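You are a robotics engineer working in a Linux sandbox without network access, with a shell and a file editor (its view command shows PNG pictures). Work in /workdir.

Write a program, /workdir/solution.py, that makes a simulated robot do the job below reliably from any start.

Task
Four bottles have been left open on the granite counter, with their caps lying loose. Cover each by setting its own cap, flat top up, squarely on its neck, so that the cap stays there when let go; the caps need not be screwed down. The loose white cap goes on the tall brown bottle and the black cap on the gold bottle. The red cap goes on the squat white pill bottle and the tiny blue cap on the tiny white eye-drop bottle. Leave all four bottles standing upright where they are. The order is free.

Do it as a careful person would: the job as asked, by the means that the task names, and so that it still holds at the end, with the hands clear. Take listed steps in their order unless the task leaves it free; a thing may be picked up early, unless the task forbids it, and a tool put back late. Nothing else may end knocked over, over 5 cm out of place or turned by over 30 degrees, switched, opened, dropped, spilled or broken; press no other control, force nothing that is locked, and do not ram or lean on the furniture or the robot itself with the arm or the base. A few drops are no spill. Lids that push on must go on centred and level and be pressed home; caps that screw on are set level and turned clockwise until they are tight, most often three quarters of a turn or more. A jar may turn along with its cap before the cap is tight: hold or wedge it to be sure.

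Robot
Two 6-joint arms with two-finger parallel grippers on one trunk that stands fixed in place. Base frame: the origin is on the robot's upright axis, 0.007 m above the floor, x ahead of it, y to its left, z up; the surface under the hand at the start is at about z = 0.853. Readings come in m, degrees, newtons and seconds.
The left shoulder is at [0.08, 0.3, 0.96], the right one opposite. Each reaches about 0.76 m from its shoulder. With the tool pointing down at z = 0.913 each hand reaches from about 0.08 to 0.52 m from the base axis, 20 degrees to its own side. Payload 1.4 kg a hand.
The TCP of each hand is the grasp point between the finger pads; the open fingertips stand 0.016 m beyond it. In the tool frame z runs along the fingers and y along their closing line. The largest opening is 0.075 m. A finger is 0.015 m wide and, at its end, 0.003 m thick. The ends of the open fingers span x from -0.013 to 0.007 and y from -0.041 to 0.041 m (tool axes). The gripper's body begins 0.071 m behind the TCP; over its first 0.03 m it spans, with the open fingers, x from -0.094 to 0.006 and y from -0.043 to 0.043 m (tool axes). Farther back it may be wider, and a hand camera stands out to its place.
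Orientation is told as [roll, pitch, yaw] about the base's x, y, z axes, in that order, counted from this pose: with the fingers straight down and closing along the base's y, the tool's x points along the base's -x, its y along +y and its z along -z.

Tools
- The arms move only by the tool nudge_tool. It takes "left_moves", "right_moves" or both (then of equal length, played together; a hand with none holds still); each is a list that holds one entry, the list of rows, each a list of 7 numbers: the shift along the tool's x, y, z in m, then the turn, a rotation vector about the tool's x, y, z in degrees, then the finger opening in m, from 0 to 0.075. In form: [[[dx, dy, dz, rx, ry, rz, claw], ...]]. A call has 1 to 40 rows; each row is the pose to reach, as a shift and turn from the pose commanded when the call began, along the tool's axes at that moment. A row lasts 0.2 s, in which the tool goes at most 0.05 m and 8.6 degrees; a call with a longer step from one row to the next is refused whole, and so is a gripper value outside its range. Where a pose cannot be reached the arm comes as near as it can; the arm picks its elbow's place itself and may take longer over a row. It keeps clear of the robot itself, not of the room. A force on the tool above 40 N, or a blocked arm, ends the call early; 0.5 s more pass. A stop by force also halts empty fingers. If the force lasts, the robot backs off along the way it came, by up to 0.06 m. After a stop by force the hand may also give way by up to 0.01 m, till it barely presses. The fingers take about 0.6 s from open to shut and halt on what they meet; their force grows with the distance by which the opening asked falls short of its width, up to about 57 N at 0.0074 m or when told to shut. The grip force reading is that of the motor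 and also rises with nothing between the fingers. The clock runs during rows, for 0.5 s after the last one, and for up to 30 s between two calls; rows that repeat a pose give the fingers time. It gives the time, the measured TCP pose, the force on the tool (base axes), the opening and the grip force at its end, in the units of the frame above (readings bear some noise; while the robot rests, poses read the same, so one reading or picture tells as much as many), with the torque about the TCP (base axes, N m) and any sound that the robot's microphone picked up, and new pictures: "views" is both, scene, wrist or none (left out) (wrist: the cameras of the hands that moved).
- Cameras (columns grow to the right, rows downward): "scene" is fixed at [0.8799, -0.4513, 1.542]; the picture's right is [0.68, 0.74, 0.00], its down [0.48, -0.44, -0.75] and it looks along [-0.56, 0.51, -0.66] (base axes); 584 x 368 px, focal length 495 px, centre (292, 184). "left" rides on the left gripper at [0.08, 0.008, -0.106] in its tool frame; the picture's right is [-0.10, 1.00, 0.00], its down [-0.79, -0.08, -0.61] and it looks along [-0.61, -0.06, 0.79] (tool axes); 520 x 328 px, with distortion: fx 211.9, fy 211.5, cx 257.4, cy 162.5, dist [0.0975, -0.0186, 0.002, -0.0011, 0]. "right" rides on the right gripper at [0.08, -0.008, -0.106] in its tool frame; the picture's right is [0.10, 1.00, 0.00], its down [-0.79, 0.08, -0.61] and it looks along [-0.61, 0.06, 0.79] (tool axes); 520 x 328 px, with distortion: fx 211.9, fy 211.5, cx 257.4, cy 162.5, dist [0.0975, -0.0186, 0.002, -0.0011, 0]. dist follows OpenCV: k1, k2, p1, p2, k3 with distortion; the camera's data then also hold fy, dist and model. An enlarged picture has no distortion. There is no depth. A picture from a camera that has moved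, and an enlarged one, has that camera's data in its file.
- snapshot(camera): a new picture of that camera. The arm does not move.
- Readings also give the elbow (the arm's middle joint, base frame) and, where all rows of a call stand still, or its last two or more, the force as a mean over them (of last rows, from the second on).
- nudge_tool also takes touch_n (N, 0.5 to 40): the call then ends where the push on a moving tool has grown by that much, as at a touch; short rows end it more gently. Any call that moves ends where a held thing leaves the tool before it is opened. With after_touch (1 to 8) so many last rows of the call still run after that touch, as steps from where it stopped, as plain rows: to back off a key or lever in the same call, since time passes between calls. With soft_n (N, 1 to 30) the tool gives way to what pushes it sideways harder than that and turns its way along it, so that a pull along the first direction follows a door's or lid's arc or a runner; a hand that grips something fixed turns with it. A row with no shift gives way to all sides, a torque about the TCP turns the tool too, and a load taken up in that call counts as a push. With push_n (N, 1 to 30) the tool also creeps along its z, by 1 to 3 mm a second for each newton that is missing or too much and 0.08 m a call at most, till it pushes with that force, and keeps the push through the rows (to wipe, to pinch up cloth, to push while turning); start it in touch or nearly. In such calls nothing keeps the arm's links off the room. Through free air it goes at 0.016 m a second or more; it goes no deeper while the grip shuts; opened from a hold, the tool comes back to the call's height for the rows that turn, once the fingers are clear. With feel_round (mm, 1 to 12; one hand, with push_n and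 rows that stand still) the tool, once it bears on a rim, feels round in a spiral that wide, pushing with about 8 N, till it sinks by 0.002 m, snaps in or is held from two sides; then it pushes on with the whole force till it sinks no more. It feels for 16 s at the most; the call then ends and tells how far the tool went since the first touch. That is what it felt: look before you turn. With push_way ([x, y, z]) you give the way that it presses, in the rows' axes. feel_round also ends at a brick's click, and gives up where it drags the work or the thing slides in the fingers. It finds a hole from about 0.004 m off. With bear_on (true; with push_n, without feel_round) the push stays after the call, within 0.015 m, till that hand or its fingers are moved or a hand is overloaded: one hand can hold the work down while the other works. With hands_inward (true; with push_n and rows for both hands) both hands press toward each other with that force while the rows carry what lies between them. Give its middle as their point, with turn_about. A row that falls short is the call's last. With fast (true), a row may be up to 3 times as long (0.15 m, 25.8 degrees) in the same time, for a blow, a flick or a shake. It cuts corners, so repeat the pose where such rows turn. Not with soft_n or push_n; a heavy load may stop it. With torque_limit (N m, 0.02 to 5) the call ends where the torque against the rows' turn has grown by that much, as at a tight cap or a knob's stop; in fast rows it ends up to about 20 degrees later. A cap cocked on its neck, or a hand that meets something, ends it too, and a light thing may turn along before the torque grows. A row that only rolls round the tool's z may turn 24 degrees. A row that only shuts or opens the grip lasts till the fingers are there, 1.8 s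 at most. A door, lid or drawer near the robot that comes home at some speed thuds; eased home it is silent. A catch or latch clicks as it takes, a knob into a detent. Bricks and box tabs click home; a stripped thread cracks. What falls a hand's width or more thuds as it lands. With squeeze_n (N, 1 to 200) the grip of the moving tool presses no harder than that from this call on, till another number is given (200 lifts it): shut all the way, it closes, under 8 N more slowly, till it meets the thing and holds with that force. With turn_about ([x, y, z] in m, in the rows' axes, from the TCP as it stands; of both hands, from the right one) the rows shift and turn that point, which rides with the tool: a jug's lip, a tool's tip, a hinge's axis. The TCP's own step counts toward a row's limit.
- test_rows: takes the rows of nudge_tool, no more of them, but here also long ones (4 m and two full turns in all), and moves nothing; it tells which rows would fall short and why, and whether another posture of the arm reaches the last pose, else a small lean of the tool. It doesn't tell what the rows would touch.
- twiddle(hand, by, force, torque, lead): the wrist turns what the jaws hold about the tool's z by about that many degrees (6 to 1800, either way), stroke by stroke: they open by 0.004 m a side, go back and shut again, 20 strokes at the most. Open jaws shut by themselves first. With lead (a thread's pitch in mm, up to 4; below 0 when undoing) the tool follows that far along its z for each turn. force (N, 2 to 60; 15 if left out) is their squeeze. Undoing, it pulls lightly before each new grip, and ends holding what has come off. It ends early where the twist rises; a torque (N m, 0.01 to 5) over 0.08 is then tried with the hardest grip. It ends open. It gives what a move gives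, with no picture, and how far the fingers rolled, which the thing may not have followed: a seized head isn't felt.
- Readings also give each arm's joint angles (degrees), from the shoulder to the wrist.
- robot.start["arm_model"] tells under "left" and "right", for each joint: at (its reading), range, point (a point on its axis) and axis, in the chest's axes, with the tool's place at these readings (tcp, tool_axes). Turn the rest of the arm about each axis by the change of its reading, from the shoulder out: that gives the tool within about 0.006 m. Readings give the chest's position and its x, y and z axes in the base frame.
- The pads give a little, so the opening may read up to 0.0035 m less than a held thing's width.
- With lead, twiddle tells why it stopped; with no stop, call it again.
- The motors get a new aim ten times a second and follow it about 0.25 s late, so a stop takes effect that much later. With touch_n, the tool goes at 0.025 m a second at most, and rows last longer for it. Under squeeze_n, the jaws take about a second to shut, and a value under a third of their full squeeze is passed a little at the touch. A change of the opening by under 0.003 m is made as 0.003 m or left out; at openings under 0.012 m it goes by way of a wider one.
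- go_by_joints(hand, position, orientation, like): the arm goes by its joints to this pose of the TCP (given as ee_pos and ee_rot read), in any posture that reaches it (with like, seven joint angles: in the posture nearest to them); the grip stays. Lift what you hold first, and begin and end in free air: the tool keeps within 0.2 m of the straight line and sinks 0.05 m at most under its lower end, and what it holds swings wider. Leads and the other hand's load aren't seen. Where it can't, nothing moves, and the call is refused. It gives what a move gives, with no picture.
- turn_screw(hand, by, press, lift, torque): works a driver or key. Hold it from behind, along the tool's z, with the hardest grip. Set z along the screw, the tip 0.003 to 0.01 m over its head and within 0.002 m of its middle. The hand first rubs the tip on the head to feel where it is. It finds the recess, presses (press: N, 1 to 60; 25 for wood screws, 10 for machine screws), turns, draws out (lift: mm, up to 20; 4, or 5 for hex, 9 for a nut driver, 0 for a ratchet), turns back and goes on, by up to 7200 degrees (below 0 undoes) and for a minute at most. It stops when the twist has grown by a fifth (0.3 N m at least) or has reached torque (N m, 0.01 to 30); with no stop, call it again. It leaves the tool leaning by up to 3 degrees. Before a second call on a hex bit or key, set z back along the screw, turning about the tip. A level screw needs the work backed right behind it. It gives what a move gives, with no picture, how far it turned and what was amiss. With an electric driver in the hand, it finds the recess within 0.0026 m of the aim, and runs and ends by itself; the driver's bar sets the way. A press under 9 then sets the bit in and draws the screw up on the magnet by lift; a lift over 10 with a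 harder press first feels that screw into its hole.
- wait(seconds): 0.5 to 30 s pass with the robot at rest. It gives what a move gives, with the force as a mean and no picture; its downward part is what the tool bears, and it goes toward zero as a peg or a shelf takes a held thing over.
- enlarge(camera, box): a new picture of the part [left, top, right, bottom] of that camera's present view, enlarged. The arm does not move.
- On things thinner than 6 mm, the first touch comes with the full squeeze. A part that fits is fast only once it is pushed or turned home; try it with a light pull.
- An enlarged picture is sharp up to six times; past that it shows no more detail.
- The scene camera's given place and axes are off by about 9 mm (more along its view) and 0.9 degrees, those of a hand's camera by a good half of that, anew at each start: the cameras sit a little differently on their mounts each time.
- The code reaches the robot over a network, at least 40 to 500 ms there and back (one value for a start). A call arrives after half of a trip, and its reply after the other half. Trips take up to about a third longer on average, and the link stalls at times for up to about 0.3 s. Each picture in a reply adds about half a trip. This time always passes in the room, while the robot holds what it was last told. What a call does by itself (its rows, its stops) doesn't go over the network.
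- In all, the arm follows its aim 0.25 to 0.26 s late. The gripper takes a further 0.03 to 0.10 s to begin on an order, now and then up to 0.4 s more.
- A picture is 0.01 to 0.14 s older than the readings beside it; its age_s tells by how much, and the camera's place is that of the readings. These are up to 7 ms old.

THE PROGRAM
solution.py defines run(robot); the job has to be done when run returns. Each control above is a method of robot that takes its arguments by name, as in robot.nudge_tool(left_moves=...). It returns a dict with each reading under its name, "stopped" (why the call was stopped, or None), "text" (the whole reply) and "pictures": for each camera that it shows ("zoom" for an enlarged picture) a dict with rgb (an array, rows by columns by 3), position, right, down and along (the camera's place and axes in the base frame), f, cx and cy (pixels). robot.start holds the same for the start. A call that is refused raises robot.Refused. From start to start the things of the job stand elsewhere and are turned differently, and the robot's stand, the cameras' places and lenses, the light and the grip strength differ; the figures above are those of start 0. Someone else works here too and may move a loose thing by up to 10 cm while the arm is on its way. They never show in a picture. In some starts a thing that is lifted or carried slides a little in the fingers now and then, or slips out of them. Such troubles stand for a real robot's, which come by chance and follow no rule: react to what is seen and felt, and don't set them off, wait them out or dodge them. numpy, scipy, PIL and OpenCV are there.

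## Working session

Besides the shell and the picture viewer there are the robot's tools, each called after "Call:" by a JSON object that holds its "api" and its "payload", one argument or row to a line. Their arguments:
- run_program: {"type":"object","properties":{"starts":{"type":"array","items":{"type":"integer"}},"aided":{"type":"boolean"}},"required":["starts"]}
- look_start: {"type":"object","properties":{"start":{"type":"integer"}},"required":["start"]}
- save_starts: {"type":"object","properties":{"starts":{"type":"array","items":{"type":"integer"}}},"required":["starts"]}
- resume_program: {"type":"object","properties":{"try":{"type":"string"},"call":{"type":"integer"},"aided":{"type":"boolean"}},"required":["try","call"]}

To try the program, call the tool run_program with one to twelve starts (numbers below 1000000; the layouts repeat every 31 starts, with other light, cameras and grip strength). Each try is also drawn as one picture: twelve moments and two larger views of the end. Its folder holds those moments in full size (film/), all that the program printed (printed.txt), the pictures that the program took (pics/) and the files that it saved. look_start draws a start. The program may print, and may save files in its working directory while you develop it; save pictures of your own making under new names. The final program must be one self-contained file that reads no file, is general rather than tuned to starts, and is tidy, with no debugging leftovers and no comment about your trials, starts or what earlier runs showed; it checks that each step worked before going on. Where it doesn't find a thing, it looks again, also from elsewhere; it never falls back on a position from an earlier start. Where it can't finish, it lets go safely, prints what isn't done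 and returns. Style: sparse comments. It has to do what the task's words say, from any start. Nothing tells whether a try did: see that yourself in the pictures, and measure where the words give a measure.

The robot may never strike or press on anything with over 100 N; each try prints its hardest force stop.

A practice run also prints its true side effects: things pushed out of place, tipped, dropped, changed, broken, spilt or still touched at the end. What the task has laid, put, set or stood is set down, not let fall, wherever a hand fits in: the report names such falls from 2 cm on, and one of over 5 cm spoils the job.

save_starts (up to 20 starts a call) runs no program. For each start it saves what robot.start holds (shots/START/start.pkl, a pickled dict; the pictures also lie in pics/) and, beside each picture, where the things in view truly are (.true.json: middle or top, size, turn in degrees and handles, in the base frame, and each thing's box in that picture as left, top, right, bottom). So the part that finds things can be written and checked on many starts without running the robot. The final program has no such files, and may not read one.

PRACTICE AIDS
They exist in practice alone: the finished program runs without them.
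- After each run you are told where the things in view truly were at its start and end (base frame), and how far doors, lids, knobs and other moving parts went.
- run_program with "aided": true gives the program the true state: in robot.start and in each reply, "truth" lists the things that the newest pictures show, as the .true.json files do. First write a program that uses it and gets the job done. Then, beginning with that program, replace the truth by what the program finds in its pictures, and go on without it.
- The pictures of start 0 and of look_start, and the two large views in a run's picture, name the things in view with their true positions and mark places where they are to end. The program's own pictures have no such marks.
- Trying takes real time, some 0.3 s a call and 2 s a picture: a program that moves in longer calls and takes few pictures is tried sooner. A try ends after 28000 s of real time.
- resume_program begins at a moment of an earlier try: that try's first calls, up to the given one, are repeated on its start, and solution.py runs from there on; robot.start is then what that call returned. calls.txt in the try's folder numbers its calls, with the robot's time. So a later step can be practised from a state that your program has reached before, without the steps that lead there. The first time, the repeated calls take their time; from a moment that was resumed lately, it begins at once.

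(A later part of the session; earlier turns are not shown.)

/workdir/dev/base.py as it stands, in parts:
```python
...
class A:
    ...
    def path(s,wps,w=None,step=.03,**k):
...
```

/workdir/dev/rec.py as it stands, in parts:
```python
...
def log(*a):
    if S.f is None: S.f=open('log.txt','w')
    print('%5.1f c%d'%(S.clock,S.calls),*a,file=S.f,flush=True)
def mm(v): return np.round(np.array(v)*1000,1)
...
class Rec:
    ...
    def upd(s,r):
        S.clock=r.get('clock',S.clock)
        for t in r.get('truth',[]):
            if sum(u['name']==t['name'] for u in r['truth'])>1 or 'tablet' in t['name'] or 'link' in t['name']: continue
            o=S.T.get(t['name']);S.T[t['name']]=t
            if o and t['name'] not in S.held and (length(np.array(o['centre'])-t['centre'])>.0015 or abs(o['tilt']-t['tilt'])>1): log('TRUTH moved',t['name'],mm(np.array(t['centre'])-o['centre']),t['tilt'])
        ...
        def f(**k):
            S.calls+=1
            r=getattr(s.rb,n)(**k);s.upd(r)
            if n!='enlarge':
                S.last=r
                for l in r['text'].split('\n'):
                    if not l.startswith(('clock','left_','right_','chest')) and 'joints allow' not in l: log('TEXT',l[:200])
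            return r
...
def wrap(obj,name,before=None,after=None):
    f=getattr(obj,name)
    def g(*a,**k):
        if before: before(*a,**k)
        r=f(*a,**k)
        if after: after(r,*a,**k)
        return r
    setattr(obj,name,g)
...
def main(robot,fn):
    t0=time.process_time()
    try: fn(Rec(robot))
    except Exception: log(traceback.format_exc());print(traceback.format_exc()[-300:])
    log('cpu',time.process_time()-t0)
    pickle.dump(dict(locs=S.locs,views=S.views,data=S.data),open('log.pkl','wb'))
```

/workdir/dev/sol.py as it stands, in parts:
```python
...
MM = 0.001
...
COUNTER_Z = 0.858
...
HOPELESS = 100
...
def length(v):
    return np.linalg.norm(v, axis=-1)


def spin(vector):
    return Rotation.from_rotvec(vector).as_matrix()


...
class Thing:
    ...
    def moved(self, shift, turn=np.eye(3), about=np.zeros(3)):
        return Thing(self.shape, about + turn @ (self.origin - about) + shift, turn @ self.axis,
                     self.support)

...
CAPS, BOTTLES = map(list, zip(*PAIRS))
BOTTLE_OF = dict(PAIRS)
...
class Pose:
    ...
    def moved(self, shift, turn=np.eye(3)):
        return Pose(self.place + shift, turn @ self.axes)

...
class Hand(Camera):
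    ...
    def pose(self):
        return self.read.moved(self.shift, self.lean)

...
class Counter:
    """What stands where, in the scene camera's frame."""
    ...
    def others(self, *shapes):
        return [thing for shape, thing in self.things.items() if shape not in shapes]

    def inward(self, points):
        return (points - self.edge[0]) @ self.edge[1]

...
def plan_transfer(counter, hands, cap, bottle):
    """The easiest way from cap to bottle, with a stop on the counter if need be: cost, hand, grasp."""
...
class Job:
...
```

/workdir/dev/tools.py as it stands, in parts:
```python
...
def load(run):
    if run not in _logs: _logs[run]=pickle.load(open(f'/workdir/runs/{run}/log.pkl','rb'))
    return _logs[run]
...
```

Call:
{"api": "run_program", "payload": {
  "starts": [152,141,155,160,185,158],
  "aided": true
}}

```text
start 152: the program ran to its end; ended at 3 s after 1 calls; force stops 0; side effects: none; picture: runs/022_start152/film.png
truly, at the start (base frame, m): eye drops cap middle [0.464, 0.248, 0.867], turned 5.0 degrees; eye drops middle [0.659, 0.155, 0.888], turned -168.0 degrees; pain relief cap middle [0.478, 0.088, 0.867], turned 5.0 degrees; pain relief middle [0.546, 0.057, 0.896], turned -95.0 degrees; fish oil cap middle [0.481, -0.072, 0.867], turned 5.0 degrees; fish oil middle [0.604, -0.022, 0.911], turned -25.0 degrees; peroxide cap middle [0.516, -0.25, 0.867], turned 5.0 degrees; peroxide middle [0.587, -0.117, 0.933], turned 156.0 degrees; toothbrush middle [0.696, 0.237, 0.869], turned 93.0 degrees; night guard middle [0.69, 0.378, 0.864], turned 25.0 degrees; first oak chest top drawer middle [0.644, 0.468, 0.75], slid to 0.0 (shut 0.0, open 0.42); third oak chest top drawer middle [0.712, -0.339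, 0.75], slid to 0.0 (shut 0.0, open 0.42); makeup brush middle [0.747, -0.25, 0.87], turned 90.0 degrees; gold ring middle [0.717, 0.108, 0.862], turned 5.0 degrees; electric toothbrush middle [0.692, 0.528, 0.962], turned -85.0 degrees; yellow sponge middle [0.782, 0.289, 0.874]
truly, at the end (base frame, m): eye drops cap middle [0.464, 0.248, 0.867], turned 5.0 degrees; eye drops middle [0.659, 0.155, 0.888], turned -168.0 degrees; pain relief cap middle [0.478, 0.088, 0.867], turned 5.0 degrees; pain relief middle [0.546, 0.057, 0.896], turned -95.0 degrees; fish oil cap middle [0.481, -0.072, 0.867], turned 5.0 degrees; fish oil middle [0.604, -0.022, 0.911], turned -25.0 degrees; peroxide cap middle [0.516, -0.25, 0.867], turned 5.0 degrees; peroxide middle [0.587, -0.117, 0.933], turned 156.0 degrees; third oak chest top drawer middle [0.712, -0.339, 0.75], slid to 0.0 (shut 0.0, open 0.42); makeup brush middle [0.747, -0.25, 0.87], turned 90.0 degrees; third oak chest third drawer middle [0.708, -0.34, 0.597], slid to 0.0 (shut 0.0, open 0.42); blue monday lid middle [0.824, -0.245, 0.885], turned to -0.0 degrees (shut 0.0, open 115.0); blue sunday lid middle [0.821, -0.215, 0.885], turned to -0.0 degrees (shut 0.0, open 115.0); pill organizer middle [0.832, -0.304, 0.871], turned -85.0 degrees; rinse glass middle [0.819, -0.149, 0.905], turned 5.0 degrees; ring dish middle [0.725, 0.009, 0.869], turned 5.0 degrees
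truly, parts that move: first oak chest top drawer slides from 0 (shut) to 420 (open) mm: 0 at the start, 0 to 0 on the way, 0 at the end; third oak chest top drawer slides from 0 (shut) to 420 (open) mm: 0 at the start, 0 to 0 on the way, 0 at the end; third oak chest third drawer slides from 0 (shut) to 420 (open) mm: 0 at the start, 0 to 0 on the way, 0 at the end; blue monday lid turns from 0 (shut) to 115 (open) degrees: -0 at the start, -0 to -0 on the way, -0 at the end; blue sunday lid turns from 0 (shut) to 115 (open) degrees: -0 at the start, -0 to -0 on the way, -0 at the end
not in S.held and (length(np.array(o['centre'])-t['centre'])>.0015 or abs(o['tilt']-t['tilt'])>1): log('TRUTH moved',t['name'],mm(np.array(t['centre'])-o['centre']),t['tilt'])
                                                                                                 ~^^^^^^^^
KeyError: 'tilt'

start 141: the program ran to its end; ended at 3 s after 1 calls; force stops 0; side effects: none; picture: runs/022_start141/film.png
truly, at the start (base frame, m): eye drops cap middle [0.527, 0.155, 0.868], turned -6.0 degrees; eye drops middle [0.624, 0.042, 0.889], turned 79.0 degrees; pain relief cap middle [0.51, -0.004, 0.868], turned -6.0 degrees; pain relief middle [0.491, 0.055, 0.897], turned -50.0 degrees; fish oil cap middle [0.484, -0.162, 0.868], turned -6.0 degrees; fish oil middle [0.598, -0.09, 0.912], turned -103.0 degrees; peroxide cap middle [0.485, -0.343, 0.868], turned -6.0 degrees; peroxide middle [0.588, -0.283, 0.934], turned -173.0 degrees; makeup brush middle [0.712, -0.387, 0.871], turned 79.0 degrees; third oak chest top drawer middle [0.661, -0.467, 0.752], slid to 0.0 (shut 0.0, open 0.42); first oak chest top drawer middle [0.744, 0.338, 0.752], slid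 to 0.0 (shut 0.0, open 0.42); ring dish middle [0.739, -0.128, 0.87], turned -6.0 degrees; calcium tablet middle [0.682, -0.562, 0.867], turned 74.0 degrees; toothbrush middle [0.753, 0.102, 0.87], turned 82.0 degrees; blue monday lid middle [0.789, -0.395, 0.886], turned to -0.0 degrees (shut 0.0, open 115.0); calcium tablet middle [0.679, -0.586, 0.867], turned -6.0 degrees
truly, at the end (base frame, m): eye drops cap middle [0.527, 0.155, 0.868], turned -6.0 degrees; eye drops middle [0.624, 0.042, 0.889], turned 79.0 degrees; pain relief cap middle [0.51, -0.004, 0.868], turned -6.0 degrees; pain relief middle [0.491, 0.055, 0.897], turned -50.0 degrees; fish oil cap middle [0.484, -0.162, 0.868], turned -6.0 degrees; fish oil middle [0.598, -0.09, 0.912], turned -103.0 degrees; peroxide cap middle [0.485, -0.343, 0.868], turned -6.0 degrees; peroxide middle [0.588, -0.283, 0.934], turned -173.0 degrees; makeup brush middle [0.712, -0.387, 0.871], turned 79.0 degrees; third oak chest top drawer middle [0.661, -0.467, 0.752], slid to 0.0 (shut 0.0, open 0.42); ring dish middle [0.739, -0.128, 0.87], turned -6.0 degrees; calcium tablet middle [0.682, -0.562, 0.867], turned 74.0 degrees; blue monday lid middle [0.789, -0.395, 0.886], turned to -0.0 degrees (shut 0.0, open 115.0); calcium tablet middle [0.679, -0.586, 0.867], turned -6.0 degrees; rinse glass middle [0.801, -0.3, 0.906], turned -6.0 degrees; pill dish middle [0.692, -0.576, 0.865], turned -6.0 degrees
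truly, parts that move: third oak chest top drawer slides from 0 (shut) to 420 (open) mm: 0 at the start, 0 to 0 on the way, 0 at the end; first oak chest top drawer slides from 0 (shut) to 420 (open) mm: 0 at the start, 0 to 0 on the way, 0 at the end; blue monday lid turns from 0 (shut) to 115 (open) degrees: -0 at the start, -0 to -0 on the way, -0 at the end
not in S.held and (length(np.array(o['centre'])-t['centre'])>.0015 or abs(o['tilt']-t['tilt'])>1): log('TRUTH moved',t['name'],mm(np.array(t['centre'])-o['centre']),t['tilt'])
                                                                                                 ~^^^^^^^^
KeyError: 'tilt'

start 155: the program ran to its end; ended at 3 s after 1 calls; force stops 0; side effects: none; picture: runs/022_start155/film.png
truly, at the start (base frame, m): eye drops cap middle [0.472, 0.205, 0.872], turned -5.0 degrees; eye drops middle [0.549, 0.191, 0.893], turned -177.0 degrees; pain relief cap middle [0.457, 0.046, 0.872], turned -5.0 degrees; pain relief middle [0.564, -0.089, 0.9], turned -41.0 degrees; fish oil cap middle [0.432, -0.113, 0.872], turned -5.0 degrees; fish oil middle [0.591, -0.211, 0.915], turned -37.0 degrees; peroxide cap middle [0.435, -0.294, 0.872], turned -5.0 degrees; peroxide middle [0.465, -0.194, 0.938], turned -108.0 degrees; makeup brush middle [0.662, -0.335, 0.875], turned 80.0 degrees; third oak chest top drawer middle [0.611, -0.416, 0.755], slid to 0.0 (shut 0.0, open 0.42); calcium tablet middle [0.633, -0.511, 0.871], turned 75.0 degrees; first oak chest top drawer middle [0.687, 0.39, 0.755], slid to 0.0 (shut 0.0, open 0.42); toothbrush middle [0.698, 0.153, 0.874], turned 83.0 degrees; calcium tablet middle [0.631, -0.535, 0.871], turned -5.0 degrees; pill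 dish middle [0.644, -0.524, 0.869], turned -5.0 degrees; calcium tablet middle [0.657, -0.514, 0.871], turned 115.0 degrees
truly, at the end (base frame, m): eye drops cap middle [0.472, 0.205, 0.872], turned -5.0 degrees; eye drops middle [0.549, 0.191, 0.893], turned -177.0 degrees; pain relief cap middle [0.457, 0.046, 0.872], turned -5.0 degrees; pain relief middle [0.564, -0.089, 0.9], turned -41.0 degrees; fish oil cap middle [0.432, -0.113, 0.872], turned -5.0 degrees; fish oil middle [0.591, -0.211, 0.915], turned -37.0 degrees; peroxide cap middle [0.435, -0.294, 0.872], turned -5.0 degrees; peroxide middle [0.465, -0.194, 0.938], turned -108.0 degrees; makeup brush middle [0.662, -0.335, 0.875], turned 80.0 degrees; third oak chest top drawer middle [0.611, -0.416, 0.755], slid to 0.0 (shut 0.0, open 0.42); calcium tablet middle [0.633, -0.511, 0.871], turned 75.0 degrees; calcium tablet middle [0.631, -0.535, 0.871], turned -5.0 degrees; pill dish middle [0.644, -0.524, 0.869], turned -5.0 degrees; calcium tablet middle [0.657, -0.514, 0.871], turned 115.0 degrees; blue monday lid middle [0.739, -0.343, 0.89], turned to -0.0 degrees (shut 0.0, open 115.0); blue tuesday lid middle [0.736, -0.373, 0.89], turned to -0.0 degrees (shut 0.0, open 115.0)
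truly, parts that move: third oak chest top drawer slides from 0 (shut) to 420 (open) mm: 0 at the start, 0 to 0 on the way, 0 at the end; first oak chest top drawer slides from 0 (shut) to 420 (open) mm: 0 at the start, 0 to 0 on the way, 0 at the end; blue monday lid turns from 0 (shut) to 115 (open) degrees: -0 at the start, -0 to -0 on the way, -0 at the end; blue tuesday lid turns from 0 (shut) to 115 (open) degrees: -0 at the start, -0 to -0 on the way, -0 at the end
not in S.held and (length(np.array(o['centre'])-t['centre'])>.0015 or abs(o['tilt']-t['tilt'])>1): log('TRUTH moved',t['name'],mm(np.array(t['centre'])-o['centre']),t['tilt'])
                                                                                                 ~^^^^^^^^
KeyError: 'tilt'

start 160: the program ran to its end; ended at 4 s after 1 calls; force stops 0; side effects: none; picture: runs/022_start160/film.png
truly, at the start (base frame, m): eye drops cap middle [0.494, 0.287, 0.866], turned 2.0 degrees; eye drops middle [0.6, 0.312, 0.887], turned 3.0 degrees; pain relief cap middle [0.5, 0.127, 0.866], turned 2.0 degrees; pain relief middle [0.63, 0.149, 0.895], turned 86.0 degrees; fish oil cap middle [0.496, -0.033, 0.866], turned 2.0 degrees; fish oil middle [0.58, -0.028, 0.91], turned 66.0 degrees; peroxide cap middle [0.522, -0.212, 0.866], turned 2.0 degrees; peroxide middle [0.627, -0.178, 0.932], turned 158.0 degrees; third oak chest top drawer middle [0.713, -0.311, 0.75], slid to 0.0 (shut 0.0, open 0.42); pill dish middle [0.76, -0.414, 0.863], turned 2.0 degrees; first oak chest top drawer middle [0.683, 0.499, 0.75], slid to 0.0 (shut 0.0, open 0.42); electric toothbrush middle [0.734, 0.556, 0.961], turned -88.0 degrees; third oak chest third drawer middle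 [0.71, -0.311, 0.596], slid to 0.0 (shut 0.0, open 0.42); night guard middle [0.725, 0.407, 0.863], turned 22.0 degrees; comb middle [0.756, -0.564, 0.861], turned 94.0 degrees
truly, at the end (base frame, m): eye drops cap middle [0.494, 0.287, 0.866], turned 2.0 degrees; eye drops middle [0.6, 0.312, 0.887], turned 3.0 degrees; pain relief cap middle [0.5, 0.127, 0.866], turned 2.0 degrees; pain relief middle [0.63, 0.149, 0.895], turned 86.0 degrees; fish oil cap middle [0.496, -0.033, 0.866], turned 2.0 degrees; fish oil middle [0.58, -0.028, 0.91], turned 66.0 degrees; peroxide cap middle [0.522, -0.212, 0.866], turned 2.0 degrees; peroxide middle [0.627, -0.178, 0.932], turned 158.0 degrees; third oak chest top drawer middle [0.713, -0.311, 0.75], slid to 0.0 (shut 0.0, open 0.42); pill dish middle [0.76, -0.414, 0.863], turned 2.0 degrees; third oak chest third drawer middle [0.71, -0.311, 0.596], slid to 0.0 (shut 0.0, open 0.42); comb middle [0.756, -0.564, 0.861], turned 94.0 degrees
truly, parts that move: third oak chest top drawer slides from 0 (shut) to 420 (open) mm: 0 at the start, 0 to 0 on the way, 0 at the end; first oak chest top drawer slides from 0 (shut) to 420 (open) mm: 0 at the start, 0 to 0 on the way, 0 at the end; third oak chest third drawer slides from 0 (shut) to 420 (open) mm: 0 at the start, 0 to 0 on the way, 0 at the end
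not in S.held and (length(np.array(o['centre'])-t['centre'])>.0015 or abs(o['tilt']-t['tilt'])>1): log('TRUTH moved',t['name'],mm(np.array(t['centre'])-o['centre']),t['tilt'])
                                                                                                 ~^^^^^^^^
KeyError: 'tilt'

start 185: the program ran to its end; ended at 4 s after 1 calls; force stops 0; side effects: none; picture: runs/022_start185/film.png
truly, at the start (base frame, m): eye drops cap middle [0.473, 0.263, 0.863], turned -2.0 degrees; eye drops middle [0.618, 0.174, 0.884], turned 169.0 degrees; pain relief cap middle [0.468, 0.103, 0.863], turned -2.0 degrees; pain relief middle [0.601, 0.246, 0.892], turned -8.0 degrees; fish oil cap middle [0.453, -0.057, 0.863], turned -2.0 degrees; fish oil middle [0.454, 0.017, 0.907], turned 65.0 degrees; peroxide cap middle [0.468, -0.237, 0.863], turned -2.0 degrees; peroxide middle [0.577, -0.166, 0.929], turned 69.0 degrees; third oak chest top drawer middle [0.651, -0.349, 0.747], slid to 0.0 (shut 0.0, open 0.42); pill dish middle [0.691, -0.455, 0.86], turned -2.0 degrees; third oak chest third drawer middle [0.648, -0.349, 0.594], slid to 0.0 (shut 0.0, open 0.42); first oak chest top drawer middle [0.677, 0.461, 0.747], slid to 0.0 (shut 0.0, open 0.42); comb middle [0.676, -0.604, 0.858], turned 90.0 degrees; electric toothbrush middle [0.732, 0.515, 0.958], turned -92.0 degrees; ring dish middle [0.705, -0.005, 0.865], turned -2.0 degrees; night guard middle [0.713, 0.366, 0.86], turned 18.0 degrees
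truly, at the end (base frame, m): eye drops cap middle [0.473, 0.263, 0.863], turned -2.0 degrees; eye drops middle [0.618, 0.174, 0.884], turned 169.0 degrees; pain relief cap middle [0.468, 0.103, 0.863], turned -2.0 degrees; pain relief middle [0.601, 0.246, 0.892], turned -8.0 degrees; fish oil cap middle [0.453, -0.057, 0.863], turned -2.0 degrees; fish oil middle [0.454, 0.017, 0.907], turned 65.0 degrees; peroxide cap middle [0.468, -0.237, 0.863], turned -2.0 degrees; peroxide middle [0.577, -0.166, 0.929], turned 69.0 degrees; third oak chest top drawer middle [0.651, -0.349, 0.747], slid to 0.0 (shut 0.0, open 0.42); pill dish middle [0.691, -0.455, 0.86], turned -2.0 degrees; third oak chest third drawer middle [0.648, -0.349, 0.594], slid to 0.0 (shut 0.0, open 0.42); comb middle [0.676, -0.604, 0.858], turned 90.0 degrees; ring dish middle [0.705, -0.005, 0.865], turned -2.0 degrees
truly, parts that move: third oak chest top drawer slides from 0 (shut) to 420 (open) mm: 0 at the start, 0 to 0 on the way, 0 at the end; third oak chest third drawer slides from 0 (shut) to 420 (open) mm: 0 at the start, 0 to 0 on the way, 0 at the end; first oak chest top drawer slides from 0 (shut) to 420 (open) mm: 0 at the start, 0 to 0 on the way, 0 at the end
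not in S.held and (length(np.array(o['centre'])-t['centre'])>.0015 or abs(o['tilt']-t['tilt'])>1): log('TRUTH moved',t['name'],mm(np.array(t['centre'])-o['centre']),t['tilt'])
                                                                                                 ~^^^^^^^^
KeyError: 'tilt'

start 158: the program ran to its end; ended at 3 s after 1 calls; force stops 0; side effects: none; picture: runs/022_start158/film.png
truly, at the start (base frame, m): eye drops cap middle [0.488, 0.259, 0.867], turned -2.0 degrees; eye drops middle [0.664, 0.201, 0.888], turned -112.0 degrees; pain relief cap middle [0.482, 0.099, 0.867], turned -2.0 degrees; pain relief middle [0.652, 0.11, 0.895], turned 1.0 degrees; fish oil cap middle [0.466, -0.061, 0.867], turned -2.0 degrees; fish oil middle [0.47, 0.005, 0.91], turned 160.0 degrees; peroxide cap middle [0.479, -0.241, 0.867], turned -2.0 degrees; peroxide middle [0.544, -0.115, 0.933], turned -116.0 degrees; third oak chest top drawer middle [0.663, -0.354, 0.75], slid to 0.0 (shut 0.0, open 0.42); makeup brush middle [0.708, -0.27, 0.87], turned 83.0 degrees; toothbrush middle [0.717, 0.22, 0.869], turned 86.0 degrees; night guard middle [0.728, 0.361, 0.864], turned 18.0 degrees; calcium tablet middle [0.689, -0.471, 0.866], turned -2.0 degrees; pill dish middle [0.701, -0.46, 0.864], turned -2.0 degrees; calcium tablet middle [0.713, -0.472, 0.866], turned 38.0 degrees; first oak chest top drawer middle [0.693, 0.456, 0.75], slid to 0.0 (shut 0.0, open 0.42)
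truly, at the end (base frame, m): eye drops cap middle [0.488, 0.259, 0.867], turned -2.0 degrees; eye drops middle [0.664, 0.201, 0.888], turned -112.0 degrees; pain relief cap middle [0.482, 0.099, 0.867], turned -2.0 degrees; pain relief middle [0.652, 0.11, 0.895], turned 1.0 degrees; fish oil cap middle [0.466, -0.061, 0.867], turned -2.0 degrees; fish oil middle [0.47, 0.005, 0.91], turned 160.0 degrees; peroxide cap middle [0.479, -0.241, 0.867], turned -2.0 degrees; peroxide middle [0.544, -0.115, 0.933], turned -116.0 degrees; third oak chest top drawer middle [0.663, -0.354, 0.75], slid to 0.0 (shut 0.0, open 0.42); makeup brush middle [0.708, -0.27, 0.87], turned 83.0 degrees; calcium tablet middle [0.689, -0.471, 0.866], turned -2.0 degrees; pill dish middle [0.701, -0.46, 0.864], turned -2.0 degrees; calcium tablet middle [0.713, -0.472, 0.866], turned 38.0 degrees; third oak chest third drawer middle [0.659, -0.354, 0.597], slid to 0.0 (shut 0.0, open 0.42); rinse glass middle [0.792, -0.178, 0.905], turned -2.0 degrees; comb middle [0.686, -0.609, 0.861], turned 90.0 degrees
truly, parts that move: third oak chest top drawer slides from 0 (shut) to 420 (open) mm: 0 at the start, 0 to 0 on the way, 0 at the end; first oak chest top drawer slides from 0 (shut) to 420 (open) mm: 0 at the start, 0 to 0 on the way, 0 at the end; third oak chest third drawer slides from 0 (shut) to 420 (open) mm: 0 at the start, 0 to 0 on the way, 0 at the end
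not in S.held and (length(np.array(o['centre'])-t['centre'])>.0015 or abs(o['tilt']-t['tilt'])>1): log('TRUTH moved',t['name'],mm(np.array(t['centre'])-o['centre']),t['tilt'])
                                                                                                 ~^^^^^^^^
KeyError: 'tilt'
```

```bash
cd /workdir/dev && sed -i "s/or 'link' in t\['name'\]: continue/or 'link' in t['name'] or 'tilt' not in t or 'centre' not in t: continue/" rec.py && grep -n "'link'" rec.py | cut -c1-200
```

```text
21:            if sum(u['name']==t['name'] for u in r['truth'])>1 or 'tablet' in t['name'] or 'link' in t['name'] or 'tilt' not in t or 'centre' not in t: continue
```

Call:
{"api": "run_program", "payload": {
  "starts": [152],
  "aided": true
}}

```text
start 152: the program ran to its end; ended at 494 s after 427 calls; force stops 0; side effects: none; picture: runs/023_start152/film.png
truly, at the start (base frame, m): eye drops cap middle [0.464, 0.248, 0.867], turned 5.0 degrees; eye drops middle [0.659, 0.155, 0.888], turned -168.0 degrees; pain relief cap middle [0.478, 0.088, 0.867], turned 5.0 degrees; pain relief middle [0.546, 0.057, 0.896], turned -95.0 degrees; fish oil cap middle [0.481, -0.072, 0.867], turned 5.0 degrees; fish oil middle [0.604, -0.022, 0.911], turned -25.0 degrees; peroxide cap middle [0.516, -0.25, 0.867], turned 5.0 degrees; peroxide middle [0.587, -0.117, 0.933], turned 156.0 degrees; toothbrush middle [0.696, 0.237, 0.869], turned 93.0 degrees; night guard middle [0.69, 0.378, 0.864], turned 25.0 degrees; first oak chest top drawer middle [0.644, 0.468, 0.75], slid to 0.0 (shut 0.0, open 0.42); third oak chest top drawer middle [0.712, -0.339, 0.75], slid to 0.0 (shut 0.0, open 0.42); makeup brush middle [0.747, -0.25, 0.87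], turned 90.0 degrees; gold ring middle [0.717, 0.108, 0.862], turned 5.0 degrees; electric toothbrush middle [0.692, 0.528, 0.962], turned -85.0 degrees; yellow sponge middle [0.782, 0.289, 0.874]
truly, at the end (base frame, m): eye drops cap middle [0.656, 0.155, 0.916], turned -2.0 degrees; eye drops middle [0.656, 0.155, 0.888], turned -168.0 degrees; pain relief cap middle [0.543, 0.056, 0.931], turned 3.0 degrees; pain relief middle [0.543, 0.056, 0.896], turned -96.0 degrees; fish oil cap middle [0.601, -0.02, 0.961], turned 3.0 degrees; fish oil middle [0.601, -0.02, 0.911], turned -25.0 degrees; peroxide cap middle [0.586, -0.119, 1.006], turned 17.0 degrees; peroxide middle [0.586, -0.119, 0.933], turned 156.0 degrees
truly, parts that move: first oak chest top drawer slides from 0 (shut) to 420 (open) mm: 0 at the start, 0 to 0 on the way, 0 at the end; third oak chest top drawer slides from 0 (shut) to 420 (open) mm: 0 at the start, 0 to 0 on the way, 0 at the end; third oak chest third drawer slides from 0 (shut) to 420 (open) mm: 0 at the start, 0 to 0 on the way, 0 at the end; blue monday lid turns from 0 (shut) to 115 (open) degrees: -0 at the start, -0 to -0 on the way, -0 at the end; blue sunday lid turns from 0 (shut) to 115 (open) degrees: -0 at the start, -0 to -0 on the way, -0 at the end; second oak cupboard drawer slides from 0 (shut) to 420 (open) mm: 0 at the start, 0 to 0 on the way, 0 at the end; watch band link turns from -30 (shut) to 30 (open) degrees: -0 at the start, -0 to -0 on the way, -0 at the end; watch band link turns from -30 (shut) to 30 (open) degrees: 0 at the start, 0 to 0 on the way, 0 at the end
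red cap 4; white cap 4; blue cap 4; black cap 6;
```

```bash
cd /workdir; grep -E "TRUTH|PRINT|SURVEYED|ENTER|SEATED|PICK" runs/023_start152/log.txt | cut -c1-150 | head -120
```

```text
 18.3 c20 ENTER pill bottle [552.1  58.8 931. ] [  0   0 100] s0.90 err [ 6.1  1.8 -1.5]
 18.3 c21 ENTER eye-drop bottle [666.9 157.8 916. ] [  0   0 100] s0.82 err [ 7.9  2.8 -1. ]
 18.3 c22 ENTER brown bottle [ 592.6 -115.2 1006. ] [  0   0 100] s0.89 err [ 5.6  1.8 -1. ]
 18.3 c23 ENTER black cap [487.3 -72.4 858. ] [  0   0 100] s0.95 err [ 6.3 -0.4 -1. ]
 18.3 c24 ENTER red cap [484.5  89.3 858. ] [  0   0 100] s0.94 err [ 6.5  1.3 -1. ]
 18.3 c25 ENTER blue cap [471.8 249.2 858. ] [  0   0 100] s0.96 err [ 7.8  1.2 -1. ]
 18.3 c30 ENTER pill bottle [550.1  43.8 931. ] [  0   0 100] s0.90 err [  4.1 -13.2  -1.5]
 18.3 c30 ENTER eye-drop bottle [663.1 139.5 916. ] [  0   0 100] s0.82 err [  4.1 -15.5  -1. ]
 18.3 c30 ENTER brown bottle [ 590.5 -126.9 1006. ] [  0   0 100] s0.89 err [ 3.5 -9.9 -1. ]
 18.3 c30 ENTER black cap [485.4 -83.7 858. ] [  0   0 100] s0.95 err [  4.4 -11.7  -1. ]
 18.3 c30 ENTER red cap [482.9  74.6 858. ] [  0   0 100] s0.94 err [  4.9 -13.4  -1. ]
 18.3 c30 ENTER blue cap [470.7 230.6 858. ] [  0   0 100] s0.96 err [  6.7 -17.4  -1. ]
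 18.3 c32 ENTER pill bottle [550.1  43.8 931. ] [  0   0 100] s0.89 err [  4.1 -13.2  -1.5]
 18.3 c33 ENTER eye-drop bottle [663.  139.5 916. ] [  0   0 100] s0.83 err [  4.  -15.5  -1. ]
 18.3 c34 ENTER brown bottle [ 590.5 -126.9 1006. ] [  0   0 100] s0.88 err [ 3.5 -9.9 -1. ]
 18.3 c35 ENTER black cap [485.4 -83.7 858. ] [  0   0 100] s0.94 err [  4.4 -11.7  -1. ]
 18.3 c36 ENTER red cap [482.9  74.6 858. ] [  0   0 100] s0.94 err [  4.9 -13.4  -1. ]
 18.3 c37 ENTER blue cap [470.7 230.6 858. ] [  0   0 100] s0.96 err [  6.7 -17.4  -1. ]
 18.3 c48 ENTER gold bottle [608.8 -32.7 961. ] [  0   0 100] s1.47 err [  4.8 -10.7  -1.5]
 18.3 c55 ENTER white cap [ 518.9 -259.1  858. ] [  0   0 100] s1.10 err [ 2.9 -9.1 -1. ]
 18.3 c55 SURVEYED missing []
 18.3 c55 PICK red cap left [  0.  -38.  -26.1]
134.5 c130 SEATED pill bottle 4
134.5 c130 ENTER red cap [550.1  43.9 921.5] [  0   0 100] s0.84 err [  6.1 -13.1  -1.5]
148.7 c137 ENTER capped pill bottle [550.1  43.8 931. ] [  0   0 100] s0.00 err [  7.1 -12.2  -1.5]
148.7 c138 ENTER eye-drop bottle [663.1 139.5 916. ] [  0   0 100] s0.85 err [  4.1 -15.5  -1. ]
148.7 c139 ENTER brown bottle [ 590.5 -126.9 1006. ] [  0   0 100] s0.89 err [ 3.5 -9.9 -1. ]
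148.7 c140 ENTER black cap [485.4 -83.7 858. ] [  0   0 100] s0.94 err [  4.4 -11.7  -1. ]
148.7 c141 ENTER blue cap [470.7 230.6 858. ] [  0   0 100] s0.96 err [  6.7 -17.4  -1. ]
148.7 c142 ENTER gold bottle [608.3 -33.2 961. ] [  0   0 100] s0.83 err [  4.3 -11.2  -1.5]
148.7 c143 ENTER white cap [ 518.9 -259.1  858. ] [  0   0 100] s0.59 err [ 2.9 -9.1 -1. ]
148.7 c144 ENTER capped pill bottle [547.6  43.1 931. ] [  0   0 100] s0.89 err [  4.6 -12.9  -1.5]
148.7 c144 SURVEYED missing []
148.7 c144 PICK white cap right [ -0.  -46.    5.1]
227.4 c206 SEATED brown bottle 4
227.4 c206 ENTER white cap [ 590.7 -127.   996.4] [  0   0 100] s0.78 err [  2.6 -10.   -1.6]
231.7 c207 TRUTH moved peroxide [-1. -1. -1.] 0
242.6 c213 ENTER capped brown bottle [ 590.5 -126.9 1006. ] [  0   0 100] s0.00 err [ 4.5 -7.9 -1. ]
242.6 c214 ENTER eye-drop bottle [663.  139.4 916. ] [  0   0 100] s0.83 err [  4.  -15.6  -1. ]
242.6 c215 ENTER black cap [485.4 -83.7 858. ] [  0   0 100] s0.94 err [  4.4 -11.7  -1. ]
242.6 c216 ENTER blue cap [470.7 230.6 858. ] [  0   0 100] s0.96 err [  6.7 -17.4  -1. ]
242.6 c217 ENTER gold bottle [608.3 -33.1 961. ] [  0   0 100] s0.85 err [  4.3 -11.1  -1.5]
242.6 c218 ENTER capped pill bottle [547.6  43.1 931. ] [  0   0 100] s0.91 err [  4.6 -12.9  -1.5]
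242.6 c219 ENTER capped brown bottle [ 589.  -128.6 1006. ] [  0   0 100] s0.87 err [ 3.  -9.6 -1. ]
242.6 c219 SURVEYED missing []
242.6 c219 PICK blue cap left [  0.  -50.   -9.6]
280.4 c239 TRUTH moved eye drops cap [ 1. -1.  1.] 0
333.6 c292 SEATED eye-drop bottle 4
333.6 c292 ENTER blue cap [663.2 139.4 906.4] [ -1   0 100] s0.61 err [  6.1 -14.6  -1.6]
348.6 c299 ENTER capped eye-drop bottle [663.  139.4 916. ] [  0   0 100] s0.00 err [  7.  -15.6  -1. ]
348.6 c300 ENTER black cap [485.4 -83.7 858. ] [  0   0 100] s0.95 err [  4.4 -11.7  -1. ]
348.6 c301 ENTER gold bottle [608.3 -33.2 961. ] [  0   0 100] s0.81 err [  4.3 -11.2  -1.5]
348.6 c302 ENTER capped pill bottle [547.6  43.1 931. ] [  0   0 100] s0.91 err [  4.6 -12.9  -1.5]
348.6 c303 ENTER capped brown bottle [ 589.  -128.6 1006. ] [  0   0 100] s0.86 err [ 3.  -9.6 -1. ]
348.6 c304 ENTER capped eye-drop bottle [660.4 139.7 916. ] [  0   0 100] s0.86 err [  4.4 -15.3  -1. ]
348.6 c304 SURVEYED missing []
348.6 c304 PICK black cap left [  0. -54. -32.]
475.3 c413 TRUTH moved fish oil [-2.  1.  0.] 2
475.3 c416 SEATED gold bottle 6
475.3 c416 ENTER black cap [608.5 -33.2 951.4] [ -1   0 100] s0.79 err [  4.4 -11.2  -1.6]
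479.0 c417 TRUTH moved fish oil [-1.  1.  0.] 0
489.6 c423 ENTER capped gold bottle [608.3 -33.2 961. ] [  0   0 100] s0.00 err [  7.3 -13.2  -1.5]
489.6 c424 ENTER capped pill bottle [547.6  43.2 931. ] [  0   0 100] s0.90 err [  4.6 -12.8  -1.5]
489.6 c425 ENTER capped brown bottle [ 589.  -128.6 1006. ] [  0   0 100] s0.86 err [ 3.  -9.6 -1. ]
489.6 c426 ENTER capped eye-drop bottle [660.4 139.7 916. ] [  0   0 100] s0.86 err [  4.4 -15.3  -1. ]
489.6 c427 ENTER capped gold bottle [604.8 -31.9 961. ] [  0   0 100] s0.90 err [  3.8 -11.9  -1.5]
489.6 c427 SURVEYED missing []
```

```bash
cd /workdir/dev && cat > dist.py <<'E'
"""dev-only: emulated troubles"""
from rec import *
import rec
class D: rng=None;done=set();fake=None;slip=None;job=None;modes=None;slide=None
def free_offset(job,thing,lo=.01):
    for _ in range(200):
        a=D.rng.uniform(0,2*np.pi);r=D.rng.uniform(lo,.1);o=r*np.array([np.cos(a),np.sin(a),0])
        p=thing.origin+o
        if .04<job.counter.inward(p)<(.15 if thing.shape in CAPS else .22) and all(length((t.origin-p)[:2])>t.shape.radius+thing.shape.radius+.03 for t in job.counter.others(thing.shape)): return o
    return np.zeros(3)
def corrupt(job,shape,trig):
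    t=job.counter.things[shape];o=free_offset(job,t)
    job.counter.things[shape]=t.moved(o);D.fake=(shape,o,trig,t.origin+o)
    sol.print('[%s by %s at %.2f]'%(shape.name,mm(-o)[:2].astype(int),trig))
_np=Job.next_pick
def next_pick(s):
    c=_np(s)
    if c and c[1].shape not in D.done:
        sh=c[1].shape;D.done.add(sh);m=D.modes.pop(0)
        if m=='cap': corrupt(s,sh,D.rng.choice([1,.25,.16,.09]))
        if m=='bottle': corrupt(s,BOTTLE_OF[sh],D.rng.choice([1,.25,.16,.09]))
        if m=='other':
            o=s.counter.others(BOTTLE_OF[sh],*CAPS);corrupt(s,min(o,key=lambda t:length(t.origin-c[1].origin)-(t.shape not in BOTTLES)).shape,1)
        if m in('cap','bottle','other'):
            cost,h,g=plan_transfer(s.counter,s.hands,s.counter.things[sh],s.counter.things[BOTTLE_OF[sh]])
            return [h,s.counter.things[sh],g] if cost<HOPELESS else _np(s) or c
        if m.startswith('slip'): D.slip=m
        if m=='slide': D.slide=1
    return c
Job.next_pick=next_pick
_sight=Counter.sight
def sight(s,camera,guess,radius):
    if D.fake and min(length(h.pose.place-D.fake[3]) for h in D.job.hands)<D.fake[2]: D.fake=None;log('TRIGGER')
    if D.fake and guess.shape is D.fake[0]:
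        r=_sight(s,camera,guess.moved(-D.fake[1]),radius)
        return r and r.moved(D.fake[1])
    return _sight(s,camera,guess,radius)
Counter.sight=sight
wrap(Job,'survey',before=lambda s:setattr(D,'fake',None))
wrap(Job,'prepare',before=lambda s:setattr(D,'job',s))
def slide(s,h,*a):
    if D.slide:
        D.slide=None;a=D.rng.uniform(-16,16);d=D.rng.uniform(-5,5,3)*(1,0,1)*MM
        h.load=h.load.moved(d,spin((0,np.radians(a),0)),h.load.middle);sol.print('[slide %s %.0f]'%(mm(d),a))
wrap(Job,'approach',before=slide)
class Slipper:
    def __init__(s,rb): s.rb=rb;s.start=rb.start;s.Refused=rb.Refused
    def __getattr__(s,n): return getattr(s.rb,n)
    def nudge_tool(s,**k):
        st=[f.name for f in traceback.extract_stack()]
        h=D.job and next((h for h in D.job.hands if h.load and h.name+'_moves' in k),None)
        if h and D.slip and {'slip_lift':'pick' in st,'slip_carry':'travel' in st,'slip_neck':'seat' in st}[D.slip]:
            rows=k[h.name+'_moves'][0];n=int(D.rng.integers(min(2,len(rows)-1),len(rows)))
            rows=[list(r) for r in (rows+rows[-1:]*3)[:n+3]]
            for r in rows[n:]: r[6]=h.width+.008
            rows+=[rows[-1][:6]+[0]]*2
            k[h.name+'_moves']=[rows];r=dict(s.rb.nudge_tool(**k));r['stopped']='left the tool'
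            sol.print('[%s %s z %.0f]'%(D.slip,h.load.shape.name,1000*(r[h.name+'_ee_pos'][2]-COUNTER_Z-.018)));D.slip=None
            return r
        return s.rb.nudge_tool(**k)
def go(robot,modes,n=4):
    D.rng=np.random.default_rng(int(abs(sum(robot.start['left_ee_pos']))*1e4+robot.start['pictures']['scene']['rgb'].sum()))
    D.modes=[str(m) for m in D.rng.permutation(modes)][:n]+['']*4
    main(Slipper(robot),sol.run)
E
cat > ../solution.py <<'E'
import sys; sys.path.insert(0,'/workdir/dev')
from dist import *
def run(robot): go(robot,['cap','bottle','other','slide','cap','bottle'])
E
cd .. && python3 -c "import solution"
```

```text
(no output)
```

Call:
{"api": "run_program", "payload": {
  "starts": [141,155,160,185],
  "aided": true
}}

```text
start 141: the program ran to its end; ended at 449 s after 443 calls; force stops 0; side effects: none; picture: runs/024_start141/film.png
truly, at the start (base frame, m): eye drops cap middle [0.527, 0.155, 0.868], turned -6.0 degrees; eye drops middle [0.624, 0.042, 0.889], turned 79.0 degrees; pain relief cap middle [0.51, -0.004, 0.868], turned -6.0 degrees; pain relief middle [0.491, 0.055, 0.897], turned -50.0 degrees; fish oil cap middle [0.484, -0.162, 0.868], turned -6.0 degrees; fish oil middle [0.598, -0.09, 0.912], turned -103.0 degrees; peroxide cap middle [0.485, -0.343, 0.868], turned -6.0 degrees; peroxide middle [0.588, -0.283, 0.934], turned -173.0 degrees; makeup brush middle [0.712, -0.387, 0.871], turned 79.0 degrees; third oak chest top drawer middle [0.661, -0.467, 0.752], slid to 0.0 (shut 0.0, open 0.42); first oak chest top drawer middle [0.744, 0.338, 0.752], slid to 0.0 (shut 0.0, open 0.42); ring dish middle [0.739, -0.128, 0.87], turned -6.0 degrees; calcium tablet middle [0.682,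 -0.562, 0.867], turned 74.0 degrees; toothbrush middle [0.753, 0.102, 0.87], turned 82.0 degrees; blue monday lid middle [0.789, -0.395, 0.886], turned to -0.0 degrees (shut 0.0, open 115.0); calcium tablet middle [0.679, -0.586, 0.867], turned -6.0 degrees
truly, at the end (base frame, m): eye drops cap middle [0.62, 0.045, 0.917], turned -28.0 degrees; eye drops middle [0.62, 0.045, 0.889], turned 79.0 degrees; pain relief cap middle [0.489, 0.054, 0.932], turned -53.0 degrees; pain relief middle [0.489, 0.054, 0.897], turned -50.0 degrees; fish oil cap middle [0.595, -0.091, 0.962], turned -5.0 degrees; fish oil middle [0.595, -0.091, 0.912], turned -103.0 degrees; peroxide cap middle [0.585, -0.286, 1.007], turned 3.0 degrees; peroxide middle [0.585, -0.286, 0.934], turned -174.0 degrees
truly, parts that move: third oak chest top drawer slides from 0 (shut) to 420 (open) mm: 0 at the start, 0 to 0 on the way, 0 at the end; first oak chest top drawer slides from 0 (shut) to 420 (open) mm: 0 at the start, 0 to 0 on the way, 0 at the end; blue monday lid turns from 0 (shut) to 115 (open) degrees: -0 at the start, -0 to -0 on the way, -0 at the end; blue tuesday lid turns from 0 (shut) to 115 (open) degrees: -0 at the start, -0 to -0 on the way, -0 at the end; blue sunday lid turns from 0 (shut) to 115 (open) degrees: -0 at the start, -0 to -0 on the way, -0 at the end; watch band link turns from -30 (shut) to 30 (open) degrees: -0 at the start, -0 to -0 on the way, -0 at the end; watch band link turns from -30 (shut) to 30 (open) degrees: 0 at the start, 0 to 0 on the way, 0 at the end; watch band link turns from -30 (shut) to 30 (open) degrees: 0 at the start, 0 to 0 on the way, 0 at the end
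[white cap by [ 8 19] at 0.09]
white cap 4; [gold bottle by [-16 -10] at 1.00]
black cap 5; [slide [-4.9  0.  -3.3] 9]
blue cap 6; [capped eye-drop bottle by [-36  11] at 1.00]
red cap 4;

start 155: the program ran to its end; ended at 1384 s after 1383 calls; force stops 0; side effects: none; picture: runs/024_start155/film.png
truly, at the start (base frame, m): eye drops cap middle [0.472, 0.205, 0.872], turned -5.0 degrees; eye drops middle [0.549, 0.191, 0.893], turned -177.0 degrees; pain relief cap middle [0.457, 0.046, 0.872], turned -5.0 degrees; pain relief middle [0.564, -0.089, 0.9], turned -41.0 degrees; fish oil cap middle [0.432, -0.113, 0.872], turned -5.0 degrees; fish oil middle [0.591, -0.211, 0.915], turned -37.0 degrees; peroxide cap middle [0.435, -0.294, 0.872], turned -5.0 degrees; peroxide middle [0.465, -0.194, 0.938], turned -108.0 degrees; makeup brush middle [0.662, -0.335, 0.875], turned 80.0 degrees; third oak chest top drawer middle [0.611, -0.416, 0.755], slid to 0.0 (shut 0.0, open 0.42); calcium tablet middle [0.633, -0.511, 0.871], turned 75.0 degrees; first oak chest top drawer middle [0.687, 0.39, 0.755], slid to 0.0 (shut 0.0, open 0.42); toothbrush middle [0.698, 0.153, 0.874], turned 83.0 degrees; calcium tablet middle [0.631, -0.535, 0.871], turned -5.0 degrees; pill dish middle [0.644, -0.524, 0.869], turned -5.0 degrees; calcium tablet middle [0.657, -0.514, 0.871], turned 115.0 degrees
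truly, at the end (base frame, m): eye drops cap middle [0.545, 0.191, 0.92], turned -5.0 degrees; eye drops middle [0.545, 0.191, 0.893], turned -177.0 degrees; pain relief cap middle [0.562, -0.089, 0.936], turned -39.0 degrees; pain relief middle [0.562, -0.089, 0.901], turned -41.0 degrees; fish oil cap middle [0.59, -0.212, 0.965], turned 33.0 degrees; fish oil middle [0.59, -0.212, 0.915], turned -37.0 degrees; peroxide cap middle [0.463, -0.193, 1.011], turned 23.0 degrees; peroxide middle [0.463, -0.193, 0.938], turned -108.0 degrees
truly, parts that move: third oak chest top drawer slides from 0 (shut) to 420 (open) mm: 0 at the start, 0 to 0 on the way, 0 at the end; first oak chest top drawer slides from 0 (shut) to 420 (open) mm: 0 at the start, 0 to 0 on the way, 0 at the end; blue monday lid turns from 0 (shut) to 115 (open) degrees: -0 at the start, -0 to -0 on the way, -0 at the end; blue tuesday lid turns from 0 (shut) to 115 (open) degrees: -0 at the start, -0 to -0 on the way, -0 at the end; second oak cupboard drawer slides from 0 (shut) to 420 (open) mm: 0 at the start, 0 to 0 on the way, 0 at the end; watch band link turns from -30 (shut) to 30 (open) degrees: -0 at the start, -0 to -0 on the way, -0 at the end; watch band link turns from -30 (shut) to 30 (open) degrees: -0 at the start, -0 to -0 on the way, -0 at the end; watch band link turns from -30 (shut) to 30 (open) degrees: 0 at the start, 0 to 0 on the way, 0 at the end
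[pill bottle by [ 14 -15] at 1.00]
blue cap 4; [pill bottle by [13 -1] at 0.09]
red cap 7; [white cap by [11 35] at 0.16]
Setback: the white cap is not seen where it was.
[gold bottle by [40 22] at 0.16]
Setback: the gold bottle is not seen where it was.
Setback: the black cap is not seen over the gold bottle.
Setback: the black cap is not seen over the gold bottle.
SETDOWN; Setback: the gold bottle is not seen where it was.
black cap 3; Setback: the white cap is not seen where it was.
Setback: the fingers did not close on the white cap.
Setback: the fingers did not close on the white cap.
Setback: the white cap is not seen where it was.
white cap 6;

start 160: the program ran to its end; ended at 485 s after 469 calls; force stops 0; side effects: none; picture: runs/024_start160/film.png
truly, at the start (base frame, m): eye drops cap middle [0.494, 0.287, 0.866], turned 2.0 degrees; eye drops middle [0.6, 0.312, 0.887], turned 3.0 degrees; pain relief cap middle [0.5, 0.127, 0.866], turned 2.0 degrees; pain relief middle [0.63, 0.149, 0.895], turned 86.0 degrees; fish oil cap middle [0.496, -0.033, 0.866], turned 2.0 degrees; fish oil middle [0.58, -0.028, 0.91], turned 66.0 degrees; peroxide cap middle [0.522, -0.212, 0.866], turned 2.0 degrees; peroxide middle [0.627, -0.178, 0.932], turned 158.0 degrees; third oak chest top drawer middle [0.713, -0.311, 0.75], slid to 0.0 (shut 0.0, open 0.42); pill dish middle [0.76, -0.414, 0.863], turned 2.0 degrees; first oak chest top drawer middle [0.683, 0.499, 0.75], slid to 0.0 (shut 0.0, open 0.42); electric toothbrush middle [0.734, 0.556, 0.961], turned -88.0 degrees; third oak chest third drawer middle [0.71, -0.311, 0.596], slid to 0.0 (shut 0.0, open 0.42); night guard middle [0.725, 0.407, 0.863], turned 22.0 degrees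; comb middle [0.756, -0.564, 0.861], turned 94.0 degrees
truly, at the end (base frame, m): eye drops cap middle [0.595, 0.31, 0.915], turned 2.0 degrees; eye drops middle [0.595, 0.31, 0.887], turned 2.0 degrees; pain relief cap middle [0.628, 0.15, 0.93], turned 10.0 degrees; pain relief middle [0.628, 0.15, 0.895], turned 86.0 degrees; fish oil cap middle [0.578, -0.028, 0.96], turned 10.0 degrees; fish oil middle [0.578, -0.028, 0.91], turned 66.0 degrees; peroxide cap middle [0.628, -0.178, 1.005], turned 7.0 degrees; peroxide middle [0.628, -0.178, 0.932], turned 158.0 degrees
truly, parts that move: third oak chest top drawer slides from 0 (shut) to 420 (open) mm: 0 at the start, 0 to 0 on the way, 0 at the end; first oak chest top drawer slides from 0 (shut) to 420 (open) mm: 0 at the start, 0 to 0 on the way, 0 at the end; third oak chest third drawer slides from 0 (shut) to 420 (open) mm: 0 at the start, 0 to 0 on the way, 0 at the end; second oak cupboard drawer slides from 0 (shut) to 420 (open) mm: 0 at the start, 0 to 0 on the way, 0 at the end; toothbrush button slides from 0 (shut) to 3 (open) mm: -0 at the start, -0 to -0 on the way, -0 at the end; watch band link turns from -30 (shut) to 30 (open) degrees: -0 at the start, -0 to -0 on the way, -0 at the end; watch band link turns from -30 (shut) to 30 (open) degrees: 0 at the start, 0 to 0 on the way, 0 at the end; watch band link turns from -30 (shut) to 30 (open) degrees: 0 at the start, 0 to 0 on the way, 0 at the end
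[eye-drop bottle by [16 -8] at 0.25]
blue cap 4; [red cap by [-26  67] at 0.16]
Setback: the red cap is not seen where it was.
[slide [ 0.3  0.  -1.8] -6]
black cap 4; [white cap by [10 58] at 0.25]
Setback: the white cap is not seen where it was.
red cap 5; white cap 4;

start 185: the program ran to its end; ended at 542 s after 547 calls; force stops 0; side effects: none; picture: runs/024_start185/film.png
truly, at the start (base frame, m): eye drops cap middle [0.473, 0.263, 0.863], turned -2.0 degrees; eye drops middle [0.618, 0.174, 0.884], turned 169.0 degrees; pain relief cap middle [0.468, 0.103, 0.863], turned -2.0 degrees; pain relief middle [0.601, 0.246, 0.892], turned -8.0 degrees; fish oil cap middle [0.453, -0.057, 0.863], turned -2.0 degrees; fish oil middle [0.454, 0.017, 0.907], turned 65.0 degrees; peroxide cap middle [0.468, -0.237, 0.863], turned -2.0 degrees; peroxide middle [0.577, -0.166, 0.929], turned 69.0 degrees; third oak chest top drawer middle [0.651, -0.349, 0.747], slid to 0.0 (shut 0.0, open 0.42); pill dish middle [0.691, -0.455, 0.86], turned -2.0 degrees; third oak chest third drawer middle [0.648, -0.349, 0.594], slid to 0.0 (shut 0.0, open 0.42); first oak chest top drawer middle [0.677, 0.461, 0.747], slid to 0.0 (shut 0.0, open 0.42); comb middle [0.676, -0.604, 0.858], turned 90.0 degrees; electric toothbrush middle [0.732, 0.515, 0.958], turned -92.0 degrees; ring dish middle [0.705, -0.005, 0.865], turned -2.0 degrees; night guard middle [0.713, 0.366, 0.86], turned 18.0 degrees
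truly, at the end (base frame, m): eye drops cap middle [0.612, 0.174, 0.912], turned 10.0 degrees; eye drops middle [0.612, 0.174, 0.884], turned 168.0 degrees; pain relief cap middle [0.598, 0.246, 0.927], turned 62.0 degrees; pain relief middle [0.598, 0.246, 0.892], turned -8.0 degrees; fish oil cap middle [0.452, 0.016, 0.957], turned -26.0 degrees; fish oil middle [0.452, 0.016, 0.907], turned 65.0 degrees; peroxide cap middle [0.574, -0.166, 1.002], turned 5.0 degrees; peroxide middle [0.574, -0.166, 0.93], turned 69.0 degrees
truly, parts that move: third oak chest top drawer slides from 0 (shut) to 420 (open) mm: 0 at the start, 0 to 0 on the way, 0 at the end; third oak chest third drawer slides from 0 (shut) to 420 (open) mm: 0 at the start, 0 to 0 on the way, 0 at the end; first oak chest top drawer slides from 0 (shut) to 420 (open) mm: 0 at the start, 0 to 0 on the way, 0 at the end; watch band link turns from -30 (shut) to 30 (open) degrees: 0 at the start, 0 to 0 on the way, 0 at the end; blue tuesday lid turns from 0 (shut) to 115 (open) degrees: -0 at the start, -0 to -0 on the way, -0 at the end; second oak cupboard drawer slides from 0 (shut) to 420 (open) mm: 0 at the start, 0 to 0 on the way, 0 at the end; watch band link turns from -30 (shut) to 30 (open) degrees: 0 at the start, 0 to 0 on the way, 0 at the end; watch band link turns from -30 (shut) to 30 (open) degrees: -0 at the start, -0 to -0 on the way, -0 at the end
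[white cap by [20 37] at 0.25]
Setback: the white cap is not seen where it was.
[blue cap by [17 12] at 1.00]
Setback: the blue cap is not seen where it was.
[pill bottle by [ 70 -63] at 0.25]
Setback: the pill bottle is not seen where it was.
[gold bottle by [ 5 -9] at 0.25]
black cap 5; white cap 5; blue cap 4; red cap 5;
```

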